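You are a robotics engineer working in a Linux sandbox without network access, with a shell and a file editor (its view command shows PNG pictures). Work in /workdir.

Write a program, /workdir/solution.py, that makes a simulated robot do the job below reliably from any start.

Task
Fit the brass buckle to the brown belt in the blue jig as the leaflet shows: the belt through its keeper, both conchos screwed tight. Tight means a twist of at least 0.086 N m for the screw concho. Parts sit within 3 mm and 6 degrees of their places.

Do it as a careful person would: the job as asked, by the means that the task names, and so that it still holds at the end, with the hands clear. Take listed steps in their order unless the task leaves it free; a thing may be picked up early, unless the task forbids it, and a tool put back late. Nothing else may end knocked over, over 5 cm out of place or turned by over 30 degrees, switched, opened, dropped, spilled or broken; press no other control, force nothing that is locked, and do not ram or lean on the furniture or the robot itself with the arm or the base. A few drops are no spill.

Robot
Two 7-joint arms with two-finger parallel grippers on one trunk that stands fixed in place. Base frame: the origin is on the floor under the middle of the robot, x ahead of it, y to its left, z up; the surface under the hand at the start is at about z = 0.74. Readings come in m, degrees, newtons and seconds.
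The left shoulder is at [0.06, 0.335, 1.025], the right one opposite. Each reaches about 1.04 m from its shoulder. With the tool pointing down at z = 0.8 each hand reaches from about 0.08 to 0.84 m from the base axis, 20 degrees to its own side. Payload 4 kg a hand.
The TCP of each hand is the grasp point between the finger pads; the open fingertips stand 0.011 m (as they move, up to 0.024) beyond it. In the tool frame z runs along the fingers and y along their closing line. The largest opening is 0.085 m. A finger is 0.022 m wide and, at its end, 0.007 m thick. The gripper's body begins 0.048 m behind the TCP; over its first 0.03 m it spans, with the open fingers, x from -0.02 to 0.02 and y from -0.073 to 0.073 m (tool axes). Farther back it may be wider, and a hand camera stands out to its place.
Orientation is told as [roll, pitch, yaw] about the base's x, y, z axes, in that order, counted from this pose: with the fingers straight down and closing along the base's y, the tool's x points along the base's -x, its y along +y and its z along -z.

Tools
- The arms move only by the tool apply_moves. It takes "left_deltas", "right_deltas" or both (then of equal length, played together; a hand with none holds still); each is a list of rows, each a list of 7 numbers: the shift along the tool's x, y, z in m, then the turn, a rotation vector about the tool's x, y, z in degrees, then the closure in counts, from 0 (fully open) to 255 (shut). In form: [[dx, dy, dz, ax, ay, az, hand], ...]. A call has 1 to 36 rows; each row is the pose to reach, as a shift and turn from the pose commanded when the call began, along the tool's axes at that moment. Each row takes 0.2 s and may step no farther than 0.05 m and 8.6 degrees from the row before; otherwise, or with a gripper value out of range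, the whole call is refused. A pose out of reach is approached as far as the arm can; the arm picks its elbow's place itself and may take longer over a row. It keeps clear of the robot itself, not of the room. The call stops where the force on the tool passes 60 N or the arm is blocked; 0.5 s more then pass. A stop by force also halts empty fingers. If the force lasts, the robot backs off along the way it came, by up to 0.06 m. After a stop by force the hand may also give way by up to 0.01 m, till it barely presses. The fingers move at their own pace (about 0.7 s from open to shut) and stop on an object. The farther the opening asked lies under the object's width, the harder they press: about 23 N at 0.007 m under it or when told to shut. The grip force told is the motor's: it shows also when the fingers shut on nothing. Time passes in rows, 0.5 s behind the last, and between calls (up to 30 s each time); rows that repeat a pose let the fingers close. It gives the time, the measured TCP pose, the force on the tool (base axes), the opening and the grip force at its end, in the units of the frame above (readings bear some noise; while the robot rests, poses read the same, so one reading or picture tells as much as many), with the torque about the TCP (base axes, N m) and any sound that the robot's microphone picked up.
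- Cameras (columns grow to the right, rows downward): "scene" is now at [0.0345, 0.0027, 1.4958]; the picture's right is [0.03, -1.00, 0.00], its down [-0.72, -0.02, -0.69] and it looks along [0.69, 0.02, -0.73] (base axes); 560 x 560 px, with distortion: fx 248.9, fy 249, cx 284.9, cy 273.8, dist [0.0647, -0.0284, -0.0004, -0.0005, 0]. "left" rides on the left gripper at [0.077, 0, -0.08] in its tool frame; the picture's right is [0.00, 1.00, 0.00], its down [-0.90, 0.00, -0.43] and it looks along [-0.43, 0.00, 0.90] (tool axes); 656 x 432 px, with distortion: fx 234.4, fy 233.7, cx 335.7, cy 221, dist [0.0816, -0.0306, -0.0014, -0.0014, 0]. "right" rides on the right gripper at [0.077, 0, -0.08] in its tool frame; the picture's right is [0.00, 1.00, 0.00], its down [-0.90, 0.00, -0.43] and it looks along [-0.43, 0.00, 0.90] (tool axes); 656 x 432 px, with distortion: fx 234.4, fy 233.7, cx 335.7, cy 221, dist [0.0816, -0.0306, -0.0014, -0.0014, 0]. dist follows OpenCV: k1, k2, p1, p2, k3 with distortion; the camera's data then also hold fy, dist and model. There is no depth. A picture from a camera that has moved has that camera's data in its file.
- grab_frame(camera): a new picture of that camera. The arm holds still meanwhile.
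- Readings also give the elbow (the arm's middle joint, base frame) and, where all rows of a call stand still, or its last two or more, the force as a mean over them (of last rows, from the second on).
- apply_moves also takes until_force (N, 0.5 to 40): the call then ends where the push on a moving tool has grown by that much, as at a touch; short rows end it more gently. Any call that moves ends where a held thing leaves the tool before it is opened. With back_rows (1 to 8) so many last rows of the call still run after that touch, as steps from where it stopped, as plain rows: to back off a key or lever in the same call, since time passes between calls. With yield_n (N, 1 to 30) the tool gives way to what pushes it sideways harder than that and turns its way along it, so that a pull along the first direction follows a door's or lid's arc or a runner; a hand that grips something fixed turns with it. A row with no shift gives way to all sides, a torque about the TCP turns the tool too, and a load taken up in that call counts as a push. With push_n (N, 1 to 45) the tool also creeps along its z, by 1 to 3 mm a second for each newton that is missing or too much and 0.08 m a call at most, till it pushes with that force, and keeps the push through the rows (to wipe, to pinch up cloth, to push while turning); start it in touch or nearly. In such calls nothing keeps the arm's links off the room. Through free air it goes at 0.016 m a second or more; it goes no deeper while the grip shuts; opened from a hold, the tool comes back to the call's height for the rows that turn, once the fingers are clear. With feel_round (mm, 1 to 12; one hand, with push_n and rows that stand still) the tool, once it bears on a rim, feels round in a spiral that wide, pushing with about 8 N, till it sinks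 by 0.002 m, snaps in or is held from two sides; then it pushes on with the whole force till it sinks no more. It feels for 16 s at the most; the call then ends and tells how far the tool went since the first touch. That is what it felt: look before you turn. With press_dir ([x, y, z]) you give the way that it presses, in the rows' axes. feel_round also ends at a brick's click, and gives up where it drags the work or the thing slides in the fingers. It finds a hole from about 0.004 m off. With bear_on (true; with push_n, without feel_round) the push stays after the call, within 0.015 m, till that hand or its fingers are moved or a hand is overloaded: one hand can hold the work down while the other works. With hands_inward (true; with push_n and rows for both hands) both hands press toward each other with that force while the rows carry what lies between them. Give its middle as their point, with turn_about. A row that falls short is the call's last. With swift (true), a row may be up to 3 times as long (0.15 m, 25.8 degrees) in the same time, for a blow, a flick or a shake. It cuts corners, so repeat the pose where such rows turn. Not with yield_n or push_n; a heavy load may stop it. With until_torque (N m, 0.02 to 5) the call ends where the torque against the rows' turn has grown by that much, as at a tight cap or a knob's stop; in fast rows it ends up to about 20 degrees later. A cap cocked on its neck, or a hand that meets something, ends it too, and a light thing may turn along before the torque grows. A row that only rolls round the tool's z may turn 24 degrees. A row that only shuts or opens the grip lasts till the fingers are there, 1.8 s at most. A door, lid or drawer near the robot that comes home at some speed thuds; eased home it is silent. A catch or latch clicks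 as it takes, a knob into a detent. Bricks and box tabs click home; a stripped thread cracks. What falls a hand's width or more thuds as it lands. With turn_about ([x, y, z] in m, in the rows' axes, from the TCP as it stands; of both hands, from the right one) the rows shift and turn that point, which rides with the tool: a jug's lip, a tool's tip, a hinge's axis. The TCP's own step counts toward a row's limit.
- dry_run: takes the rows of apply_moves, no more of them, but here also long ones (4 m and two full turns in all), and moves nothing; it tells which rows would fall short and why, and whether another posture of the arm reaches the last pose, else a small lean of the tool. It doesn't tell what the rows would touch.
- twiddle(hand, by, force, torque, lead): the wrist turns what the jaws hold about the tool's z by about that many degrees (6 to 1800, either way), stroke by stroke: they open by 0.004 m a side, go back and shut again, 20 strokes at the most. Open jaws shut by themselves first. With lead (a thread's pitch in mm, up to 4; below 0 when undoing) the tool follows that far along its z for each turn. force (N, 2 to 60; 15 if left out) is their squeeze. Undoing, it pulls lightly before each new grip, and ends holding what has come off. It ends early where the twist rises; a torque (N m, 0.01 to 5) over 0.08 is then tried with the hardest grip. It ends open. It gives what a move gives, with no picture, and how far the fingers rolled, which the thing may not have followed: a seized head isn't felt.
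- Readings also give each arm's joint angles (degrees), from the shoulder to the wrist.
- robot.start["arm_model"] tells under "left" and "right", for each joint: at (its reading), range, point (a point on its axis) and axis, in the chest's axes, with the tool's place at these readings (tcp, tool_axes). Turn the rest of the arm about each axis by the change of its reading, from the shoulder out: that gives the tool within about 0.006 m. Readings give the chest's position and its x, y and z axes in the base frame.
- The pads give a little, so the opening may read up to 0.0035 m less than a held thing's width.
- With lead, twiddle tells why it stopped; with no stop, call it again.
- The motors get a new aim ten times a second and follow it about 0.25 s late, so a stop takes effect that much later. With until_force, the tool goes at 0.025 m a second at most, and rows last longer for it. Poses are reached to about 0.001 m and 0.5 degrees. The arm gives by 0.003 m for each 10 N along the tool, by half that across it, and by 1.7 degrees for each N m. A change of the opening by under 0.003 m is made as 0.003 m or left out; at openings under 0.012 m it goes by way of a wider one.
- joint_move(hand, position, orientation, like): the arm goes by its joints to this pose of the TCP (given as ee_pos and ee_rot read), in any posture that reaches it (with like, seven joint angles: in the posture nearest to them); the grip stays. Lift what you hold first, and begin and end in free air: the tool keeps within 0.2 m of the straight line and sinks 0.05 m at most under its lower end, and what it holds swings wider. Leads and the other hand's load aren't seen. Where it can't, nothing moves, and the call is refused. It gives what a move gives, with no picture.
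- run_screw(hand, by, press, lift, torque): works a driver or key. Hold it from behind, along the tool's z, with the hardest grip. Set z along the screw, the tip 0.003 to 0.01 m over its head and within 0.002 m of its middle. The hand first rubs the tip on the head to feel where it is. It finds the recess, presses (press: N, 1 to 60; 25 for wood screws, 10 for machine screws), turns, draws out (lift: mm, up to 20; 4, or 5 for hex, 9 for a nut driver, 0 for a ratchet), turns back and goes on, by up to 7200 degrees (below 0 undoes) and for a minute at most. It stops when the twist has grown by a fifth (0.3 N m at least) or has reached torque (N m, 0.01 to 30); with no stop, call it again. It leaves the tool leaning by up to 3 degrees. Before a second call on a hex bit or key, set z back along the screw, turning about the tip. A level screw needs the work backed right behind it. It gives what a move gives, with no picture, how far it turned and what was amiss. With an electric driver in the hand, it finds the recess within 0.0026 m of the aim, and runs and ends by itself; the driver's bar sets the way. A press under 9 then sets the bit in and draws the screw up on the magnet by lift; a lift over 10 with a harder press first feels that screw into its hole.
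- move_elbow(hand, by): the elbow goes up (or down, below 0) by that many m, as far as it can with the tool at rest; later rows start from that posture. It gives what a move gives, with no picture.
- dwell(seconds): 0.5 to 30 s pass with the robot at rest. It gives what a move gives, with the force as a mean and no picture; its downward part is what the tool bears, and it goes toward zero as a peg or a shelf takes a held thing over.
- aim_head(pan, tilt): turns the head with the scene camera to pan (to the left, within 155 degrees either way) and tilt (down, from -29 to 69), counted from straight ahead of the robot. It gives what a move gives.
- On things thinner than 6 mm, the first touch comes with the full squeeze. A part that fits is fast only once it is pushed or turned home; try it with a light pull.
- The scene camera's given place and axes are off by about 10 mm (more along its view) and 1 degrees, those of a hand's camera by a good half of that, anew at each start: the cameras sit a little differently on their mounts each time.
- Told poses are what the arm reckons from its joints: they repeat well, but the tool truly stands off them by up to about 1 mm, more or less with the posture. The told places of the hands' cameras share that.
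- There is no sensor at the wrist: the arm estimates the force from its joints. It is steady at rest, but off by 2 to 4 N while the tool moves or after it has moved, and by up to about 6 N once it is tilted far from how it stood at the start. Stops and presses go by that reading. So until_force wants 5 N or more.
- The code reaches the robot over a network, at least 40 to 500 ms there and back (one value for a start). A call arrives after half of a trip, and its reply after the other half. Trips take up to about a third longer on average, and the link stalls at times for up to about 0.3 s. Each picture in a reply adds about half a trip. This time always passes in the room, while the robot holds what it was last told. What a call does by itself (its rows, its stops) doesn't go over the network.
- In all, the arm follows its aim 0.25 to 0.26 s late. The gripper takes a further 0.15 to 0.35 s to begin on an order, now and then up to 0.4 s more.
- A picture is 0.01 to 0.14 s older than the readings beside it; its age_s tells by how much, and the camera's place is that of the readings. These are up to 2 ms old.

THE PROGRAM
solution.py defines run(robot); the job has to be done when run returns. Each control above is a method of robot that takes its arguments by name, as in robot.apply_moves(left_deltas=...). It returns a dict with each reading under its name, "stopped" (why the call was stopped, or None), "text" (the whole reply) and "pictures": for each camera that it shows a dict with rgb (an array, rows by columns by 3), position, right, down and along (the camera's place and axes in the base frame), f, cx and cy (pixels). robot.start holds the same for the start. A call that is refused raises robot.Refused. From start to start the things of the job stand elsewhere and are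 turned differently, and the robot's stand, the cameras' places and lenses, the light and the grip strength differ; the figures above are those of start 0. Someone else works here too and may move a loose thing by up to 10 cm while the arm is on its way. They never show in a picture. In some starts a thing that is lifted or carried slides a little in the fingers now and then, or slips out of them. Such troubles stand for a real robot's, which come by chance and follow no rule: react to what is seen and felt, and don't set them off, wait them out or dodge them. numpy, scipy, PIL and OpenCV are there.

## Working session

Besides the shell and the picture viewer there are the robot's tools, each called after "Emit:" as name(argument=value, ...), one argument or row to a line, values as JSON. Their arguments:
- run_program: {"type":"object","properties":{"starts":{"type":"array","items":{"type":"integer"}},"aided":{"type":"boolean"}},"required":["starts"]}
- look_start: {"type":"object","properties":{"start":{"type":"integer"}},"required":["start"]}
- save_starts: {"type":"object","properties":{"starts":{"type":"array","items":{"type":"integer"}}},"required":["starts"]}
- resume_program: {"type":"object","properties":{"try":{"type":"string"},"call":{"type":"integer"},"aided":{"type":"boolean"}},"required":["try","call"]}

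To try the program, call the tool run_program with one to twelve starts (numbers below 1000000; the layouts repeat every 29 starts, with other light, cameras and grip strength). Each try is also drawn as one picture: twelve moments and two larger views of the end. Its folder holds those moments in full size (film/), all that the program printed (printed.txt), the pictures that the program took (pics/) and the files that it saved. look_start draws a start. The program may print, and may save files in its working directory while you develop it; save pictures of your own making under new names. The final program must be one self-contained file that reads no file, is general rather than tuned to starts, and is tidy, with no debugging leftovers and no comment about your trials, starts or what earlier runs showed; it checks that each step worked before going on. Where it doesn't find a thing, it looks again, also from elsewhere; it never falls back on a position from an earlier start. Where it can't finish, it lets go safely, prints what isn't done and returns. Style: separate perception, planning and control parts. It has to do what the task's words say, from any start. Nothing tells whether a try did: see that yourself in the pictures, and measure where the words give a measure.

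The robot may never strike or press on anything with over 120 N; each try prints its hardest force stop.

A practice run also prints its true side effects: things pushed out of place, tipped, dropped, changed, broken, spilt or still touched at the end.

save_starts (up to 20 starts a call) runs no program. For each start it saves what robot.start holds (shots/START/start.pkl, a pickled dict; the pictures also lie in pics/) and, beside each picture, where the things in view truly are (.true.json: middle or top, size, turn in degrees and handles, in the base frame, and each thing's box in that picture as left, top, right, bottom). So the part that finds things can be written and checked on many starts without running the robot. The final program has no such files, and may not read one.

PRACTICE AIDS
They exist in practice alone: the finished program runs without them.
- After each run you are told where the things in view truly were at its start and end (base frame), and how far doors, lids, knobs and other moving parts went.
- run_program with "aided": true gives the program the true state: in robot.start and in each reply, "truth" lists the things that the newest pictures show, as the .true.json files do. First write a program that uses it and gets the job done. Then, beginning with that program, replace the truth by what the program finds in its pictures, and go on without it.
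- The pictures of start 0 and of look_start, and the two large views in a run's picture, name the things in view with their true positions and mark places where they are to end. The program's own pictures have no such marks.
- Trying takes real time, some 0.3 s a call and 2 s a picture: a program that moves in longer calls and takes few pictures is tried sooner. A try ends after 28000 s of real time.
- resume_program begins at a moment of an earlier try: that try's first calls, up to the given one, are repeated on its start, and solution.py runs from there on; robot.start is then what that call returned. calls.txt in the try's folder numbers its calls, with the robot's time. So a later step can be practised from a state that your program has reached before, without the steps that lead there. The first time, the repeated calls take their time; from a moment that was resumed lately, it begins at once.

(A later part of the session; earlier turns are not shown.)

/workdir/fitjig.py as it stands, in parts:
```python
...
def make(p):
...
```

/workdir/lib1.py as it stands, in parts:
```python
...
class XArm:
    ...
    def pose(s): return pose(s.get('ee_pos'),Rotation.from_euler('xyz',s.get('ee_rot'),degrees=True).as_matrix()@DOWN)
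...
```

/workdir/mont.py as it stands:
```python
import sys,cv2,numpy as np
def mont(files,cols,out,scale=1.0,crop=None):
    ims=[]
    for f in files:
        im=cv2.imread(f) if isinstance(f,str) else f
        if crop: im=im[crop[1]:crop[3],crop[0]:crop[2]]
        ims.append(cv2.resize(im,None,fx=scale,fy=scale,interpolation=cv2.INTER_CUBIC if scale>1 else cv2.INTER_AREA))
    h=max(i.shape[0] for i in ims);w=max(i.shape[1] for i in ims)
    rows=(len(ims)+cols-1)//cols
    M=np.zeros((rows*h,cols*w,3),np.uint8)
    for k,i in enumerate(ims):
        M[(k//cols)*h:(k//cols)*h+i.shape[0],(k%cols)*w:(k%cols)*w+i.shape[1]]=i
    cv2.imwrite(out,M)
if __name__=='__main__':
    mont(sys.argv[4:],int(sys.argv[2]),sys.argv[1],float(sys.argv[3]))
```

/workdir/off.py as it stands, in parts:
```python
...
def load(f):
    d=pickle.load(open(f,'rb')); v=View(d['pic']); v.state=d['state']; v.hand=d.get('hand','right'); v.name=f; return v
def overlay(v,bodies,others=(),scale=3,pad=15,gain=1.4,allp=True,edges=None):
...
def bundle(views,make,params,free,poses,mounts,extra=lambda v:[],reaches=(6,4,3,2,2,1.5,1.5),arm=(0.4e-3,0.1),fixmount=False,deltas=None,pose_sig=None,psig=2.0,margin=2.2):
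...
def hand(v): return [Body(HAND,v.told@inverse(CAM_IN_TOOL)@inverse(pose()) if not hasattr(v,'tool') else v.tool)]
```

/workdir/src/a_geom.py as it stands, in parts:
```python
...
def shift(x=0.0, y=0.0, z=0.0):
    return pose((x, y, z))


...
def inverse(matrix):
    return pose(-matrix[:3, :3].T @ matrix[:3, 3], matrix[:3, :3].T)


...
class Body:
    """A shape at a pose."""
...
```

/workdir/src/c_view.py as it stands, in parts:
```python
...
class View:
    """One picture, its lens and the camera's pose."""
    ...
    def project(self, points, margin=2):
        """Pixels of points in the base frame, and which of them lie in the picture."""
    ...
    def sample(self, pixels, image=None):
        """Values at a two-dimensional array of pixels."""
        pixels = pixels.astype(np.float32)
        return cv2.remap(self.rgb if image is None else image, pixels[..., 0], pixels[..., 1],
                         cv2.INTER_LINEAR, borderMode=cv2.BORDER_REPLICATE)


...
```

Emit:
resume_program(
  try="runs/011_start0",
  call=109,
  aided=true,
)

```text
start 0: the program ran to its end; ended at 490 s after 112 calls; force stops 0; side effects: bk concho1 is still touched; picture: runs/014_start0/film.png
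truly, at the start (base frame, m): brass buckle middle [0.561, 0.2, 0.744], turned -167.0 degrees; belt keeper middle [0.662, 0.275, 0.747], turned 11.0 degrees; drilled belt strap middle [0.511, -0.033, 0.773], turned -110.0 degrees; screw concho middle [0.705, -0.214, 0.758], turned -90.0 degrees; screw concho middle [0.705, -0.266, 0.758], turned -90.0 degrees; brass buckle prong middle [0.604, 0.21, 0.751], turned to -0.0 degrees (shut 0.0, open 75.0)
truly, at the end (base frame, m): brass buckle middle [0.705, 0.052, 0.765], turned -90.0 degrees; belt keeper middle [0.705, -0.038, 0.769], turned 91.0 degrees; drilled belt strap middle [0.706, -0.03, 0.797], turned -89.0 degrees; screw concho middle [0.705, -0.002, 0.77], turned 52.0 degrees; screw concho middle [0.705, 0.042, 0.77], turned 76.0 degrees; brass buckle prong middle [0.706, 0.097, 0.771], turned to -0.0 degrees (shut 0.0, open 75.0); thumb nut middle [0.605, 0.475, 0.747], turned -90.0 degrees; buckle leaflet middle [0.982, -0.102, 0.873], turned -79.0 degrees; thumb nut middle [0.605, 0.55, 0.747], turned -90.0 degrees; stop pin middle [0.68, 0.545, 0.761], turned -90.0 degrees; drive punch middle [0.77, 0.423, 0.782], turned -90.0 degrees; drive punch middle [0.77, 0.459, 0.782], turned -90.0 degrees; drive punch middle [0.77, 0.495, 0.782], turned -90.0 degrees; drive punch middle [0.77, 0.531, 0.782], turned -90.0 degrees; drive punch middle [0.77, 0.567, 0.782], turned -90.0 degrees
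truly, parts that move: brass buckle prong turns from 0 (shut) to 75 (open) degrees: -0 at the start, -0 to -0 on the way, -0 at the end
6 22.9
440 r turn [699.3, 43.4, 795.2] [0.5, 21.8, 170.0] err [-1.8, 0.6, -0.3] F [-0.4, -0.4, 1.5] T [-0.04, 0.28, -0.03] o 0.022 23.1
     [([0.705, 0.042, 0.77], 76.0, 0, [0.761, 0.779])]
442 r jaw [700.3, 43.4, 794.9] [0.1, 22.1, 169.9] err [-0.8, 0.6, -0.6] F [1.0, 1.3, 1.6] T [-0.11, 0.23, -0.13] o 0.0316 0.0
444 r back [702.0, 39.3, 794.7] [0.1, 22.2, -110.0] err [-1.3, 0.3, -0.8] F [1.3, 0.8, 1.9] T [-0.16, 0.26, -0.18] o 0.0316 0.1
445 r jaw [703.1, 38.7, 795.7] [0.1, 22.2, -110.1] err [-0.2, -0.3, 0.2] F [0.9, -1.4, 3.8] T [-0.17, 0.24, -0.18] o 0.0216 22.8
448 r turn [699.6, 43.3, 795.2] [0.1, 22.1, 170.2] err [-1.5, 0.5, -0.3] F [-1.5, -1.1, 2.0] T [-0.07, 0.1, -0.05] o 0.022 22.6
     [([0.705, 0.042, 0.77], 76.0, 0, [0.761, 0.779])]
450 r jaw [700.1, 43.5, 794.9] [0.1, 22.1, 169.6] err [-1.0, 0.7, -0.6] F [0.0, 1.6, 1.4] T [-0.22, 0.11, -0.19] o 0.0316 0.0
452 r back [702.6, 38.4, 794.4] [0.3, 21.9, -109.9] err [-0.7, -0.6, -1.1] F [0.8, 1.1, 0.8] T [-0.14, 0.15, -0.11] o 0.0316 0.1
454 r jaw [703.0, 38.8, 794.9] [0.4, 22.0, -110.0] err [-0.3, -0.2, -0.6] F [3.2, 1.8, 1.6] T [-0.24, 0.25, 0.0] o 0.0216 22.3
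456 r turn [699.8, 43.0, 795.0] [0.3, 22.0, 170.3] err [-1.3, 0.2, -0.5] F [0.3, -0.7, 0.9] T [-0.14, 0.08, -0.06] o 0.022 23.2
     [([0.705, 0.042, 0.77], 75.0, 0, [0.761, 0.779])]
458 r jaw [699.8, 43.2, 795.0] [0.3, 22.0, 169.7] err [-1.3, 0.4, -0.5] F [0.1, 0.4, 0.6] T [0.01, -0.01, -0.17] o 0.0324 0.0
460 r back [702.8, 38.7, 794.2] [0.1, 22.0, -110.1] err [-0.5, -0.3, -1.3] F [1.5, 1.1, 0.3] T [-0.2, 0.24, -0.04] o 0.0324 0.0
462 r mid [701.0, 40.2, 795.3] [-0.3, 22.2, -145.3] err [-0.7, -0.0, -0.2] F [0.8, 0.7, 1.0] T [-0.09, 0.13, -0.23] o 0.0324 0.0
475 r tw 0.12 [702.9, 39.2, 795.9] [-7.0, 21.1, -165.3] err [0.0, 0.0, 0.0] F [1.4, 1.1, 1.4] T [-0.13, 0.32, -0.18] o 0.0324 0.0 fingers rolled: 11.0 strokes: 2 stopped: the twist at the wrist rose to the torque asked for
     [([0.705, 0.042, 0.77], 75.0, 0, [0.761, 0.779])]
490 r tw 0.12 [701.1, 37.7, 803.0] [-6.6, 21.3, -165.4] err [0.0, 0.0, 0.0] F [1.3, 0.8, 2.3] T [-0.01, 0.32, -0.15] o 0.0 13.2 fingers rolled: 0.0 strokes: 1 stopped: the grip shut on nothing
     [([0.705, 0.042, 0.77], 76.0, 0, [0.761, 0.779])]
   TRUTH brass buckle [0.705, 0.052, 0.765] -90.0 0 [0.76, 0.769]
   TRUTH drilled belt strap [0.706, -0.03, 0.797] -89.0 0 [0.764, 0.83]
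   TRUTH screw concho [0.705, -0.002, 0.77] 52.0 0 [0.761, 0.779]
   TRUTH screw concho [0.705, 0.042, 0.77] 76.0 0 [0.761, 0.779]
```

```bash
cd /workdir && cut -c1-300 runs/014_start0/printed.txt | awk 'NR<45 || NR>88' | sed 's/ T \[[^]]*\]//' 
```

```text
275 r  [673.5, -1.7, 894.7] [1.0, -0.6, -144.3] err [-0.5, 0.0, -0.2] F [0.8, 0.0, 1.1] o 0.0387 0.1
277 r  [699.8, -266.7, 893.5] [0.1, 22.0, -170.1] err [-1.5, -0.1, 0.0] F [-0.2, 0.7, 1.1] o 0.0384 0.1
279 r  [699.8, -266.2, 803.5] [0.2, 22.0, -170.1] err [-1.5, 0.4, 0.0] F [1.0, 0.9, 2.0] o 0.0387 0.1
281 r  [699.5, -266.4, 783.6] [0.2, 22.0, -170.1] err [-1.8, 0.2, 0.1] F [0.4, 0.8, 1.8] o 0.0384 0.0
282 r jaw [699.4, -266.4, 783.5] [0.2, 22.0, -170.1] err [-1.9, 0.2, 0.0] F [0.4, 0.8, 1.8] o 0.0216 22.8
284 r  [700.7, -266.6, 804.3] [0.2, 22.0, -170.1] err [-0.6, -0.0, 0.8] F [0.9, 0.7, 1.1] o 0.0216 22.4
   TRUTH screw concho [0.705, -0.002, 0.77] 52.0 0 [0.761, 0.779]
   TRUTH screw concho [0.706, -0.266, 0.779] -90.0 0 [0.77, 0.788]
286 r  [699.7, -266.6, 893.2] [0.2, 22.0, -170.1] err [-1.6, -0.0, -0.3] F [0.8, 0.8, 1.3] o 0.0216 22.4
289 r  [703.1, 39.2, 876.3] [-0.2, 21.8, -110.3] err [-0.2, 0.2, -0.4] F [0.7, 0.6, 0.6] o 0.0216 22.6
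290 r  [703.2, 39.2, 811.6] [-0.2, 21.8, -110.3] err [-0.1, 0.2, -0.1] F [0.7, 0.3, 1.1] o 0.0216 23.4
   TRUTH screw concho [0.705, -0.002, 0.77] 52.0 0 [0.761, 0.779]
   TRUTH screw concho [0.705, 0.044, 0.787] -30.0 0 [0.777, 0.796]
292 r  [703.5, 38.9, 804.3] [-0.2, 21.8, -110.3] err [0.2, -0.1, -0.4] F [1.8, 1.7, 1.4] o 0.0216 22.4
     [([0.706, 0.044, 0.779], -30.0, 0, [0.77, 0.789])]
295 r  [703.4, 38.3, 797.9] [-0.1, 21.8, -110.3] err [0.1, -0.7, 3.2] F [1.7, 0.2, 0.9] o 0.0216 23.4 stopped in row 10 (right hand): force
     [([0.705, 0.042, 0.773], -30.0, 0, [0.764, 0.782])]
298 r turn [700.3, 42.7, 797.8] [0.0, 21.9, 169.5] err [-0.8, -0.1, -0.2] F [-0.3, -1.0, 1.4] o 0.0216 22.5
     [([0.705, 0.042, 0.773], -110.0, 0, [0.763, 0.782])]
299 r jaw [700.4, 43.2, 798.0] [0.0, 22.0, 169.6] err [-0.7, 0.4, -0.0] F [-0.2, -0.2, 1.5] o 0.0316 0.1
302 r back [703.0, 39.6, 798.2] [0.2, 22.1, -110.0] err [-0.3, 0.6, 0.2] F [2.1, 0.8, 1.3] o 0.0316 0.0
     [([0.705, 0.042, 0.773], -110.0, 0, [0.763, 0.782])]
304 r jaw [703.1, 38.6, 797.9] [0.1, 22.0, -110.1] err [-0.2, -0.4, -0.1] F [2.1, -0.1, 1.1] o 0.022 22.5
306 r turn [700.6, 42.8, 797.8] [-0.1, 22.3, 169.6] err [-0.5, 0.0, -0.0] F [1.3, 0.6, 1.2] o 0.022 22.8
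     [([0.705, 0.042, 0.772], 170.0, 0, [0.763, 0.782])]
308 r jaw [700.6, 42.8, 797.8] [-0.1, 22.2, 169.7] err [-0.5, 0.0, -0.0] F [1.4, 0.7, 1.2] o 0.0316 0.1
310 r back [703.1, 39.3, 797.9] [0.4, 22.0, -110.0] err [-0.2, 0.3, 0.1] F [2.1, 0.7, 1.8] o 0.0316 0.0
     [([0.705, 0.042, 0.772], 170.0, 0, [0.763, 0.782])]
312 r jaw [703.3, 38.8, 797.7] [0.3, 22.0, -110.2] err [-0.0, -0.2, -0.1] F [2.2, -0.1, 2.1] o 0.0216 22.7
314 r turn [700.9, 42.5, 797.6] [0.3, 22.1, 169.8] err [-0.2, -0.3, -0.0] F [2.0, 0.4, 1.3] o 0.0216 22.7
     [([0.705, 0.042, 0.772], 90.0, 0, [0.763, 0.781])]
316 r jaw [700.6, 42.9, 797.8] [0.3, 22.1, 169.9] err [-0.5, 0.1, 0.2] F [-0.1, 0.5, 1.9] o 0.0316 0.1
319 r back [701.7, 41.0, 797.0] [0.0, 22.1, -110.0] err [-1.6, 2.0, -0.6] F [1.8, 1.6, 1.0] o 0.0316 0.2
     [([0.705, 0.042, 0.772], 90.0, 0, [0.763, 0.781])]
320 r jaw [703.6, 39.6, 797.8] [0.3, 22.1, -110.0] err [0.3, 0.6, 0.2] F [4.1, -0.2, 1.5] o 0.022 22.9
323 r turn [702.5, 42.3, 798.0] [0.2, 22.5, 169.8] err [1.4, -0.5, 0.5] F [6.2, -0.9, 2.2] o 0.022 22.6
325 r jaw [702.9, 40.6, 799.3] [-0.1, 22.0, 169.7] err [1.8, -2.2, 1.8] F [0.0, 0.7, 1.7] o 0.0316 0.0
328 r back [703.5, 38.9, 797.8] [-0.1, 22.1, -110.2] err [0.2, -0.1, 0.3] F [1.5, 1.5, 0.4] o 0.0316 0.0
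329 r jaw [703.6, 38.7, 797.6] [-0.2, 22.1, -110.3] err [0.3, -0.3, 0.1] F [1.8, 1.2, 1.1] o 0.0216 23.2
332 r turn [701.5, 42.1, 797.6] [-0.2, 22.0, 169.6] err [0.4, -0.7, 0.3] F [2.9, -0.4, 0.4] o 0.0216 22.5
333 r jaw [700.3, 43.2, 797.9] [-0.2, 22.0, 169.6] err [-0.8, 0.4, 0.6] F [0.7, 0.6, 1.1] o 0.0316 0.0
336 r back [703.0, 38.6, 796.8] [-0.2, 21.8, -110.1] err [-0.3, -0.4, -0.5] F [1.5, 0.0, 1.3] o 0.0316 0.0
338 r jaw [703.3, 38.5, 797.2] [0.3, 22.0, -110.0] err [-0.0, -0.5, -0.1] F [2.7, -1.7, 1.5] o 0.022 22.8
341 r turn [701.2, 43.2, 797.4] [0.3, 22.3, 169.8] err [0.1, 0.4, 0.3] F [2.2, -0.6, 3.0] o 0.022 23.3
432 r turn [699.5, 43.4, 795.6] [0.1, 22.0, 170.0] err [-1.6, 0.6, 0.1] F [-1.1, -1.2, 2.1] o 0.022 22.7
     [([0.705, 0.042, 0.77], 77.0, 0, [0.761, 0.779])]
433 r jaw [700.3, 43.5, 795.2] [0.1, 22.0, 170.0] err [-0.8, 0.7, -0.3] F [0.9, 0.6, 0.6] o 0.0316 0.1
436 r back [702.8, 39.1, 794.7] [0.0, 22.1, -110.3] err [-0.5, 0.1, -0.8] F [1.7, 1.1, 0.9] o 0.0316 0.1
438 r jaw [703.2, 38.9, 795.1] [0.2, 22.1, -110.2] err [-0.1, -0.1, -0.4] F [2.2, 0.6, 1.9] o 0.0216 22.9
440 r turn [699.3, 43.4, 795.2] [0.5, 21.8, 170.0] err [-1.8, 0.6, -0.3] F [-0.4, -0.4, 1.5] o 0.022 23.1
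     [([0.705, 0.042, 0.77], 76.0, 0, [0.761, 0.779])]
442 r jaw [700.3, 43.4, 794.9] [0.1, 22.1, 169.9] err [-0.8, 0.6, -0.6] F [1.0, 1.3, 1.6] o 0.0316 0.0
444 r back [702.0, 39.3, 794.7] [0.1, 22.2, -110.0] err [-1.3, 0.3, -0.8] F [1.3, 0.8, 1.9] o 0.0316 0.1
445 r jaw [703.1, 38.7, 795.7] [0.1, 22.2, -110.1] err [-0.2, -0.3, 0.2] F [0.9, -1.4, 3.8] o 0.0216 22.8
448 r turn [699.6, 43.3, 795.2] [0.1, 22.1, 170.2] err [-1.5, 0.5, -0.3] F [-1.5, -1.1, 2.0] o 0.022 22.6
     [([0.705, 0.042, 0.77], 76.0, 0, [0.761, 0.779])]
450 r jaw [700.1, 43.5, 794.9] [0.1, 22.1, 169.6] err [-1.0, 0.7, -0.6] F [0.0, 1.6, 1.4] o 0.0316 0.0
452 r back [702.6, 38.4, 794.4] [0.3, 21.9, -109.9] err [-0.7, -0.6, -1.1] F [0.8, 1.1, 0.8] o 0.0316 0.1
454 r jaw [703.0, 38.8, 794.9] [0.4, 22.0, -110.0] err [-0.3, -0.2, -0.6] F [3.2, 1.8, 1.6] o 0.0216 22.3
456 r turn [699.8, 43.0, 795.0] [0.3, 22.0, 170.3] err [-1.3, 0.2, -0.5] F [0.3, -0.7, 0.9] o 0.022 23.2
     [([0.705, 0.042, 0.77], 75.0, 0, [0.761, 0.779])]
458 r jaw [699.8, 43.2, 795.0] [0.3, 22.0, 169.7] err [-1.3, 0.4, -0.5] F [0.1, 0.4, 0.6] o 0.0324 0.0
460 r back [702.8, 38.7, 794.2] [0.1, 22.0, -110.1] err [-0.5, -0.3, -1.3] F [1.5, 1.1, 0.3] o 0.0324 0.0
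462 r mid [701.0, 40.2, 795.3] [-0.3, 22.2, -145.3] err [-0.7, -0.0, -0.2] F [0.8, 0.7, 1.0] o 0.0324 0.0
475 r tw 0.12 [702.9, 39.2, 795.9] [-7.0, 21.1, -165.3] err [0.0, 0.0, 0.0] F [1.4, 1.1, 1.4] o 0.0324 0.0 fingers rolled: 11.0 strokes: 2 stopped: the twist at the wrist rose to the torque asked for
     [([0.705, 0.042, 0.77], 75.0, 0, [0.761, 0.779])]
490 r tw 0.12 [701.1, 37.7, 803.0] [-6.6, 21.3, -165.4] err [0.0, 0.0, 0.0] F [1.3, 0.8, 2.3] o 0.0 13.2 fingers rolled: 0.0 strokes: 1 stopped: the grip shut on nothing
     [([0.705, 0.042, 0.77], 76.0, 0, [0.761, 0.779])]
   TRUTH brass buckle [0.705, 0.052, 0.765] -90.0 0 [0.76, 0.769]
   TRUTH drilled belt strap [0.706, -0.03, 0.797] -89.0 0 [0.764, 0.83]
   TRUTH screw concho [0.705, -0.002, 0.77] 52.0 0 [0.761, 0.779]
   TRUTH screw concho [0.705, 0.042, 0.77] 76.0 0 [0.761, 0.779]
```

```bash
cd /workdir && python3 mont.py v/m.png 4 0.7 $(for s in 0 1 2 3 4 5 6 7 8 9 10 11 12 13 14 15; do echo shots/$s/pics/000_left.png; done)
```

```text
(no output)
```

View /workdir/v/m.png

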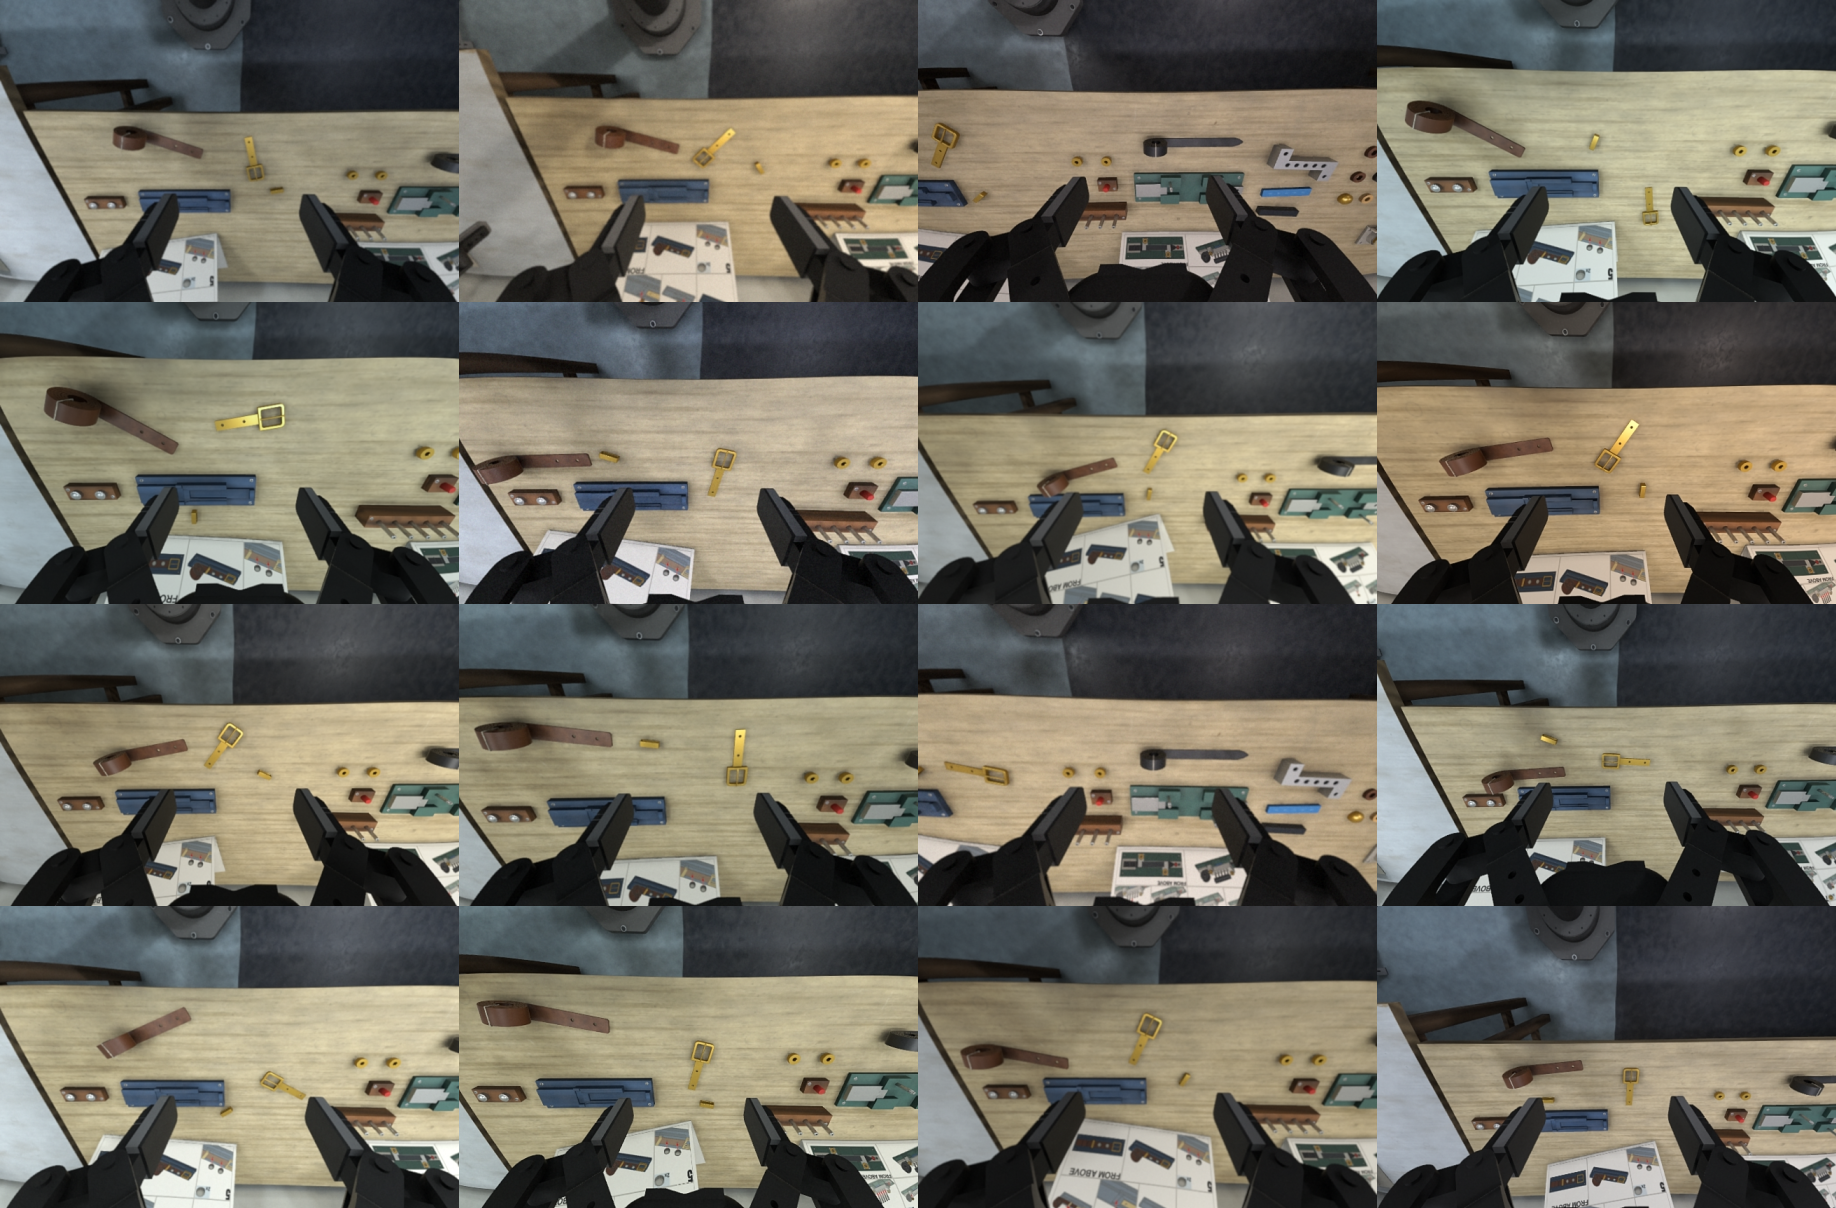

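```bash
cd /workdir && cat > t.py <<'E'
from off import *
import json
ims=[]
for s in range(20):
    d=pickle.load(open(f'shots/{s}/start.pkl','rb'))
    out=[]
    for c in ('left','right','scene'):
        v=View(d['pictures'][c])
        g=np.stack(np.meshgrid(np.arange(0.45,0.8,0.005),np.arange(-0.2,0.4,0.005),[0.74]),-1).reshape(-1,3)
        px,ok=v.project(g); col=v.sample(px[ok][None])[0]; col=col[col.sum(1)>180]
        w=np.median(col,0); out.append((c[0],int(v.focal[0]),w.astype(int).tolist(),round(float(np.log(w[0]/w[1])),2),round(float(np.log(w[1]/w[2])),2)))
        if c=='left' and s in (1,2,5,7) or c=='scene' and s in (5,7):
            L=np.log(cv2.GaussianBlur(v.rgb,(0,0),0.7)+6)-np.log(w+6)
            a=L[...,0]-L[...,1]; b=L[...,1]-L[...,2]
            im=np.clip(np.dstack([128-b*160,128+b*160,128+a*250]),0,255).astype(np.uint8)
            ims.append(im[60:400] if c=='left' else cv2.resize(im[210:380,120:448],None,fx=2,fy=2))
    T=inverse(pose(d['left_ee_pos'],Rotation.from_euler('xyz',d['left_ee_rot'],degrees=True).as_matrix()@np.diag([-1,1,-1])))@View(d['pictures']['left']).told
    print(s,*out,d['left_joint angles'][4:],d['right_joint angles'][4:],(T[:3,3]*1000).round(0),T[:3,2].round(2))
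mont(ims,3,'v/m.png')
E
python3 t.py
```

```text
0 ('l', 234, [144, 138, 115], 0.04, 0.18) ('r', 234, [150, 146, 122], 0.03, 0.17) ('s', 248, [164, 159, 134], 0.03, 0.17) [9.5, 80.8, 145.8] [12.9, 81.8, 144.1] [ 77.   1. -81.] [-0.43 -0.    0.9 ]
1 ('l', 234, [165, 144, 106], 0.13, 0.3) ('r', 234, [137, 128, 98], 0.07, 0.26) ('s', 248, [140, 126, 96], 0.11, 0.27) [3.3, 81.6, 156.7] [18.7, 76.4, 143.0] [ 77.  -0. -81.] [-0.43 -0.    0.9 ]
2 ('l', 234, [156, 137, 113], 0.13, 0.19) ('r', 234, [167, 159, 134], 0.05, 0.17) ('s', 246, [163, 161, 139], 0.02, 0.14) [-13.8, 81.9, -137.6] [-21.5, 70.3, -150.4] [ 77.  -1. -80.] [-0.43 -0.    0.9 ]
3 ('l', 234, [177, 174, 145], 0.02, 0.18) ('r', 234, [185, 180, 149], 0.03, 0.19) ('s', 248, [191, 182, 148], 0.05, 0.21) [19.1, 81.3, 145.0] [39.5, 83.4, 133.3] [ 77.   0. -80.] [-0.43 -0.    0.9 ]
4 ('l', 234, [160, 156, 128], 0.02, 0.2) ('r', 234, [158, 145, 116], 0.09, 0.22) ('s', 269, [181, 166, 133], 0.08, 0.22) [16.8, 76.5, 141.0] [37.9, 85.1, 135.3] [ 77.   1. -80.] [-0.43  0.    0.9 ]
5 ('l', 234, [177, 164, 141], 0.07, 0.15) ('r', 234, [155, 150, 131], 0.04, 0.14) ('s', 251, [170, 162, 145], 0.05, 0.11) [18.4, 73.5, 148.2] [23.1, 82.2, 144.5] [ 78.   0. -81.] [-0.43 -0.    0.9 ]
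6 ('l', 234, [168, 156, 122], 0.07, 0.24) ('r', 234, [168, 155, 120], 0.08, 0.25) ('s', 246, [160, 151, 119], 0.05, 0.24) [19.6, 82.4, 152.4] [19.3, 74.0, 143.1] [ 77.  -1. -81.] [-0.43  0.    0.9 ]
7 ('l', 234, [171, 146, 109], 0.15, 0.29) ('r', 234, [158, 136, 103], 0.15, 0.28) ('s', 248, [171, 150, 113], 0.13, 0.28) [36.6, 81.9, 132.9] [12.5, 84.7, 143.1] [ 76.   1. -81.] [-0.43  0.    0.9 ]
8 ('l', 234, [163, 150, 116], 0.08, 0.25) ('r', 234, [164, 149, 116], 0.09, 0.25) ('s', 269, [153, 134, 101], 0.13, 0.28) [45.2, 95.0, 128.1] [17.4, 77.8, 142.9] [ 77.   1. -81.] [-0.43 -0.    0.9 ]
9 ('l', 234, [160, 152, 121], 0.05, 0.23) ('r', 234, [153, 142, 110], 0.08, 0.26) ('s', 251, [162, 151, 120], 0.07, 0.23) [25.6, 72.5, 145.8] [25.6, 74.0, 143.7] [ 77.   0. -80.] [-0.43  0.    0.9 ]
10 ('l', 234, [186, 166, 134], 0.11, 0.22) ('r', 234, [152, 146, 120], 0.04, 0.19) ('s', 247, [154, 150, 125], 0.02, 0.19) [-10.6, 76.4, -139.2] [36.8, 95.7, 139.6] [ 76.   0. -81.] [-0.43 -0.    0.9 ]
11 ('l', 234, [161, 153, 126], 0.05, 0.19) ('r', 234, [139, 129, 102], 0.08, 0.23) ('s', 264, [137, 128, 103], 0.07, 0.21) [8.3, 82.8, 141.3] [35.4, 86.6, 137.4] [ 77.  -0. -80.] [-0.43 -0.    0.9 ]
12 ('l', 234, [183, 173, 139], 0.06, 0.22) ('r', 234, [162, 146, 113], 0.1, 0.26) ('s', 254, [157, 145, 114], 0.08, 0.24) [31.6, 86.4, 138.2] [24.4, 83.0, 143.3] [ 78.   0. -80.] [-0.43 -0.    0.9 ]
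13 ('l', 234, [161, 152, 119], 0.06, 0.24) ('r', 234, [173, 160, 124], 0.08, 0.25) ('s', 255, [160, 152, 120], 0.05, 0.23) [-17.4, 76.6, -163.4] [21.5, 76.3, 141.6] [ 77.   0. -80.] [-0.43  0.    0.9 ]
14 ('l', 234, [158, 146, 116], 0.08, 0.23) ('r', 234, [168, 145, 108], 0.15, 0.29) ('s', 264, [171, 148, 113], 0.14, 0.27) [15.9, 80.0, 135.8] [36.8, 83.9, 150.3] [ 77.  -1. -81.] [-0.43 -0.    0.9 ]
15 ('l', 234, [160, 147, 123], 0.08, 0.18) ('r', 234, [171, 157, 133], 0.08, 0.17) ('s', 248, [157, 147, 123], 0.07, 0.18) [17.8, 84.3, 141.0] [15.5, 83.7, 142.9] [ 77.  -0. -81.] [-0.43 -0.    0.9 ]
16 ('l', 234, [191, 177, 150], 0.07, 0.16) ('r', 234, [157, 146, 123], 0.07, 0.17) ('s', 254, [161, 150, 125], 0.07, 0.18) [23.4, 76.8, 149.0] [12.8, 82.6, 142.9] [ 77.   0. -80.] [-0.43 -0.    0.9 ]
17 ('l', 234, [204, 192, 167], 0.06, 0.14) ('r', 234, [187, 177, 149], 0.06, 0.17) ('s', 246, [187, 162, 130], 0.14, 0.22) [13.0, 81.6, 152.5] [27.7, 85.9, 143.3] [ 77.   1. -80.] [-0.43  0.    0.9 ]
18 ('l', 234, [155, 148, 120], 0.04, 0.21) ('r', 234, [148, 140, 112], 0.05, 0.22) ('s', 248, [162, 152, 120], 0.06, 0.23) [15.3, 79.3, 138.1] [39.8, 84.6, 134.0] [ 77.   1. -81.] [-0.43  0.    0.9 ]
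19 ('l', 234, [139, 121, 89], 0.13, 0.31) ('r', 234, [152, 133, 96], 0.14, 0.32) ('s', 293, [150, 129, 94], 0.15, 0.32) [16.8, 78.6, 146.3] [25.6, 74.5, 144.7] [ 78.  -0. -80.] [-0.43 -0.    0.9 ]
```

View /workdir/v/m.png

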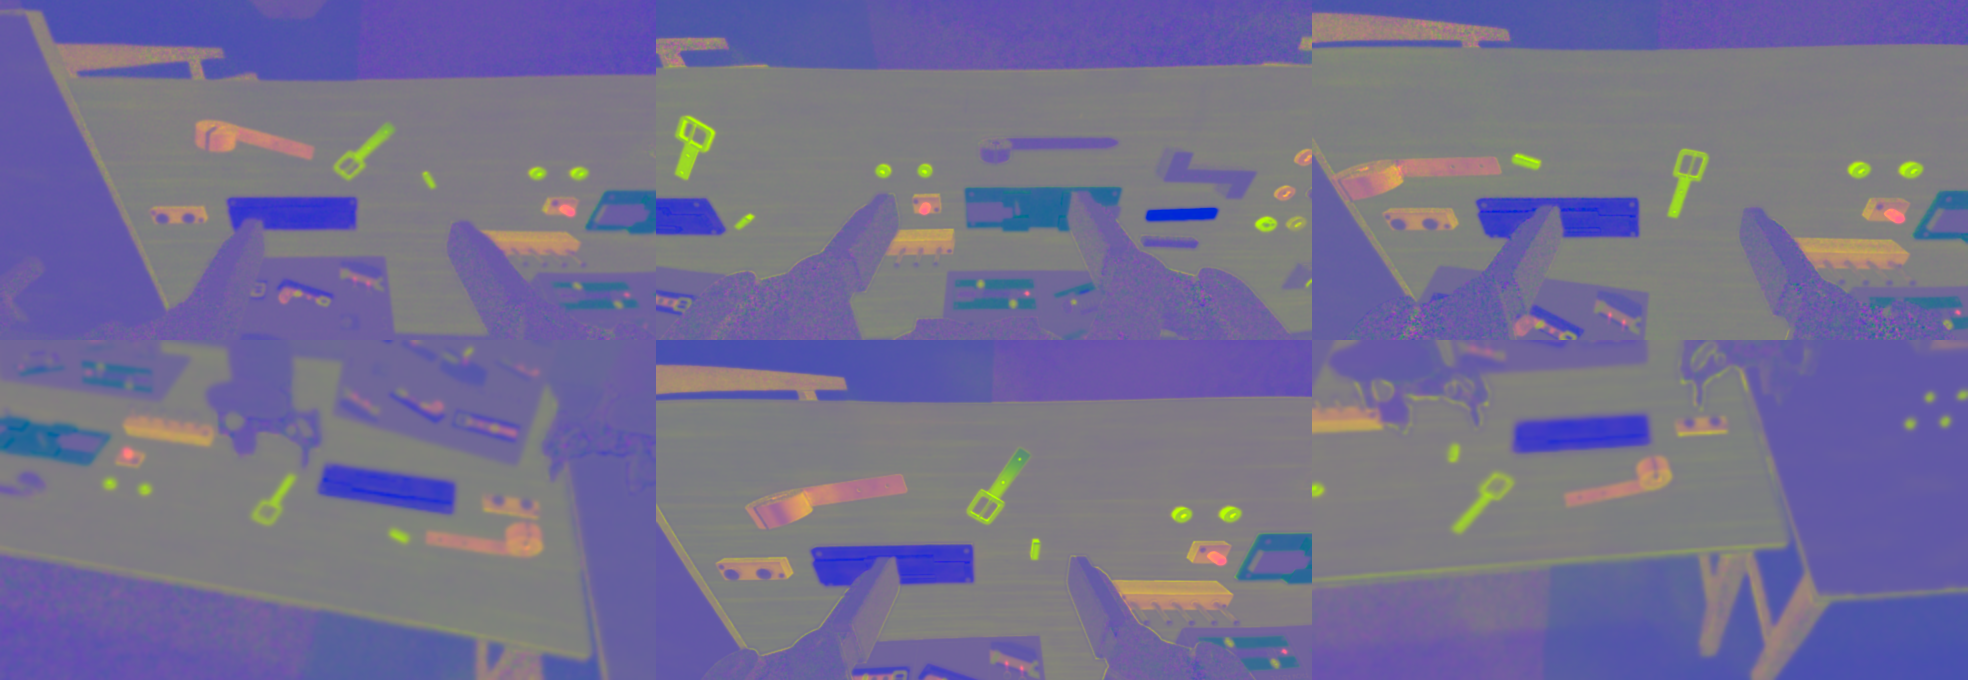

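```bash
cd /workdir && cat > t.py <<'E'
from off import *
def scat(views):
    im=np.full((700,700,3),255,np.uint8)
    for k in np.arange(-1.5,1.6,0.25):
        cv2.line(im,(int(350+k*400),0),(int(350+k*400),700),(200,200,200) if k else (0,0,0)); cv2.line(im,(0,int(420-k*260)),(700,int(420-k*260)),(200,200,200) if k else (0,0,0))
    for v in views:
        g=np.stack(np.meshgrid(np.arange(0.45,0.8,0.002),np.arange(-0.35,0.45,0.002),[0.745]),-1).reshape(-1,3)
        px,ok=v.project(g); px=px[ok][:32000]; col=v.sample(px[None],cv2.GaussianBlur(v.rgb,(0,0),0.7))[0]
        w=np.median(col[col.sum(1)>250],0)
        L=np.log(col+8)-np.log(w+8); a=L[:,0]-L[:,1]; b=L[:,1]-L[:,2]
        x=np.clip(350+a*400,0,699).astype(int); y=np.clip(420-b*260,0,699).astype(int)
        im[y,x]=np.clip(col[:,::-1]*1.3,0,255)
    return im
A=[View(pickle.load(open(f'shots/{s}/start.pkl','rb'))['pictures'][c]) for s in range(20) for c in ('left','right')]
B=[load(f) for f in glob.glob('runs/005_start1/snap_*.pkl')+glob.glob('runs/007_start0/snap_*.pkl')+glob.glob('runs/008_start0/snap_*.pkl')]
mont([scat(A),scat(B)],2,'v/m.png')
E
python3 t.py
```

```text
(no output)
```

View /workdir/v/m.png

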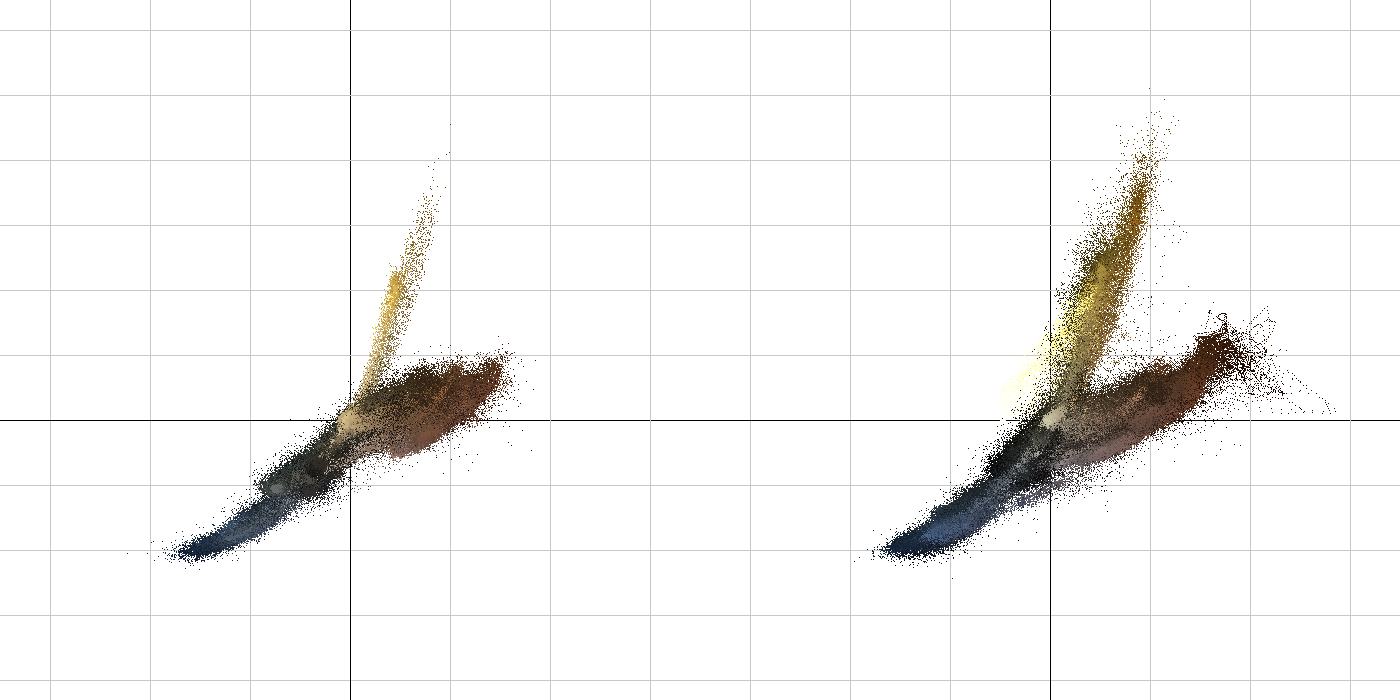

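```bash
cd /workdir && cat > t.py <<'E'
from off import *
import fitjig
V=[];W=[]
for f in [f'runs/004_start0/snap_j{k:02d}.pkl' for k in (0,1,2,3,7,10,11,18,19,20,21,22,23,24,25,26,27,28)]: v=load(f); v.key='0r'; v.pkey='0r'; V.append(v)
for f in sorted(glob.glob('runs/005_start1/snap_j*.pkl')): v=load(f); v.key='1l'; v.pkey='1l'; W.append(v)
P,poses,mounts=pickle.load(open('jig.pkl','rb')); print({k:round(x,1) for k,x in P.items()})
P=dict(fitjig.P)
for k in ('bz','sc','sz','ez','pz','kz','tz','lz','cz','rz','qz','qc'): P[k]+=0.8
P['tz']=P['lz']=24
for k in poses: poses[k]=shift(z=-0.0006)@poses[k]
bundle(V+W,fitjig.make,P,[k for k in P if k not in('tz',)],poses,mounts,extra=hand,reaches=(3,3,3,2,2,2,1.5,1.5,1.5,1.2,1.2),margin=1.8,pose_sig=[.01,.01,.002,1e-6,1e-6,.1],psig=1.0)
pickle.dump((P,poses,mounts),open('jig2.pkl','wb'))
b=Body(fitjig.make(P),poses['0r'])
mont([overlay(V[i],[b],hand(V[i]),gain=2.2,scale=2.6) for i in (7,12)],1,'v/m.png')
E
time python3 t.py
```

```text
{'b1': 133, 'bw': 42, 'bz': 13, 's0': -130.3, 's1': -119, 's2': -120.5, 'sc': 23, 'sz': 24.2, 'pe': 18.7, 'ew': 12.8, 'ez': 19, 'k0': 32.5, 'k1': 46.3, 'cw': 12.6, 'pz': 23, 'kw': 20, 'kz': 19, 't1': 131, 'tw': 24, 'tz': 23, 'pw': 11.2, 'ow': 28, 'lz': 23.3, 'cz': 21.8, 'r0': -66.3, 'r1': 30.4, 'f0': 19, 'rw': 16.8, 'fw': 20.2, 'rz': 26, 'qz': 25.3, 'qw': 21.3, 'qc': 23.5, 'q0': 32.7, 'q1': 46.3, 'x1': 123.8, 'sy': 33.1, 'sr': 4}
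3 median 0.544 36418
3 median 0.271 33814
3 median 0.254 34419
2 median 0.232 33634
2 median 0.223 33947
2 median 0.22 34252
1.5 median 0.209 33145
1.5 median 0.203 33152
1.5 median 0.201 33279
1.2 median 0.189 32044
1.2 median 0.185 31928
b1=134.30(0.15)  bw=41.73(0.05)  bz=12.97(0.05)  s0=-130.59(0.16)  s1=-119.27(0.15)  s2=-120.80(0.15)  sc=23.46(0.12)  sz=24.62(0.09)  pe=18.37(0.08)  ew=12.79(0.03)  ez=19.62(0.09)  k0=31.72(0.07)  k1=46.37(0.09)  cw=11.40(0.03)  pz=23.26(0.12)  kw=20.40(0.11)  kz=19.78(0.12)  t1=131.13(0.15)  tw=23.79(0.03)  pw=10.82(0.16)  ow=27.83(0.04)  lz=23.92(0.06)  cz=21.63(0.62)  r0=-66.55(0.10)  r1=30.17(0.09)  f0=18.97(0.33)  rw=16.81(0.03)  fw=20.19(0.10)  rz=26.59(0.05)  qz=25.87(0.07)  qw=21.31(0.07)  qc=24.41(0.77)  q0=32.77(0.09)  q1=45.74(0.09)  x1=124.10(0.14)  sy=33.16(0.05)  sr=3.99(0.03)
mount 0r [2.88 1.36 5.  ] [ 0.591 -0.208  0.044]
mount 1l [-8.23 -3.59  2.64] [ 0.067 -0.373 -0.014]
pose 0r [0.7043 0.0013 0.7407] -89.93 0.0
pose 1l [0.6553 0.1003 0.7402] -90.1 0.0
real	0m38.640s
user	1m2.284s
sys	0m0.440s
```

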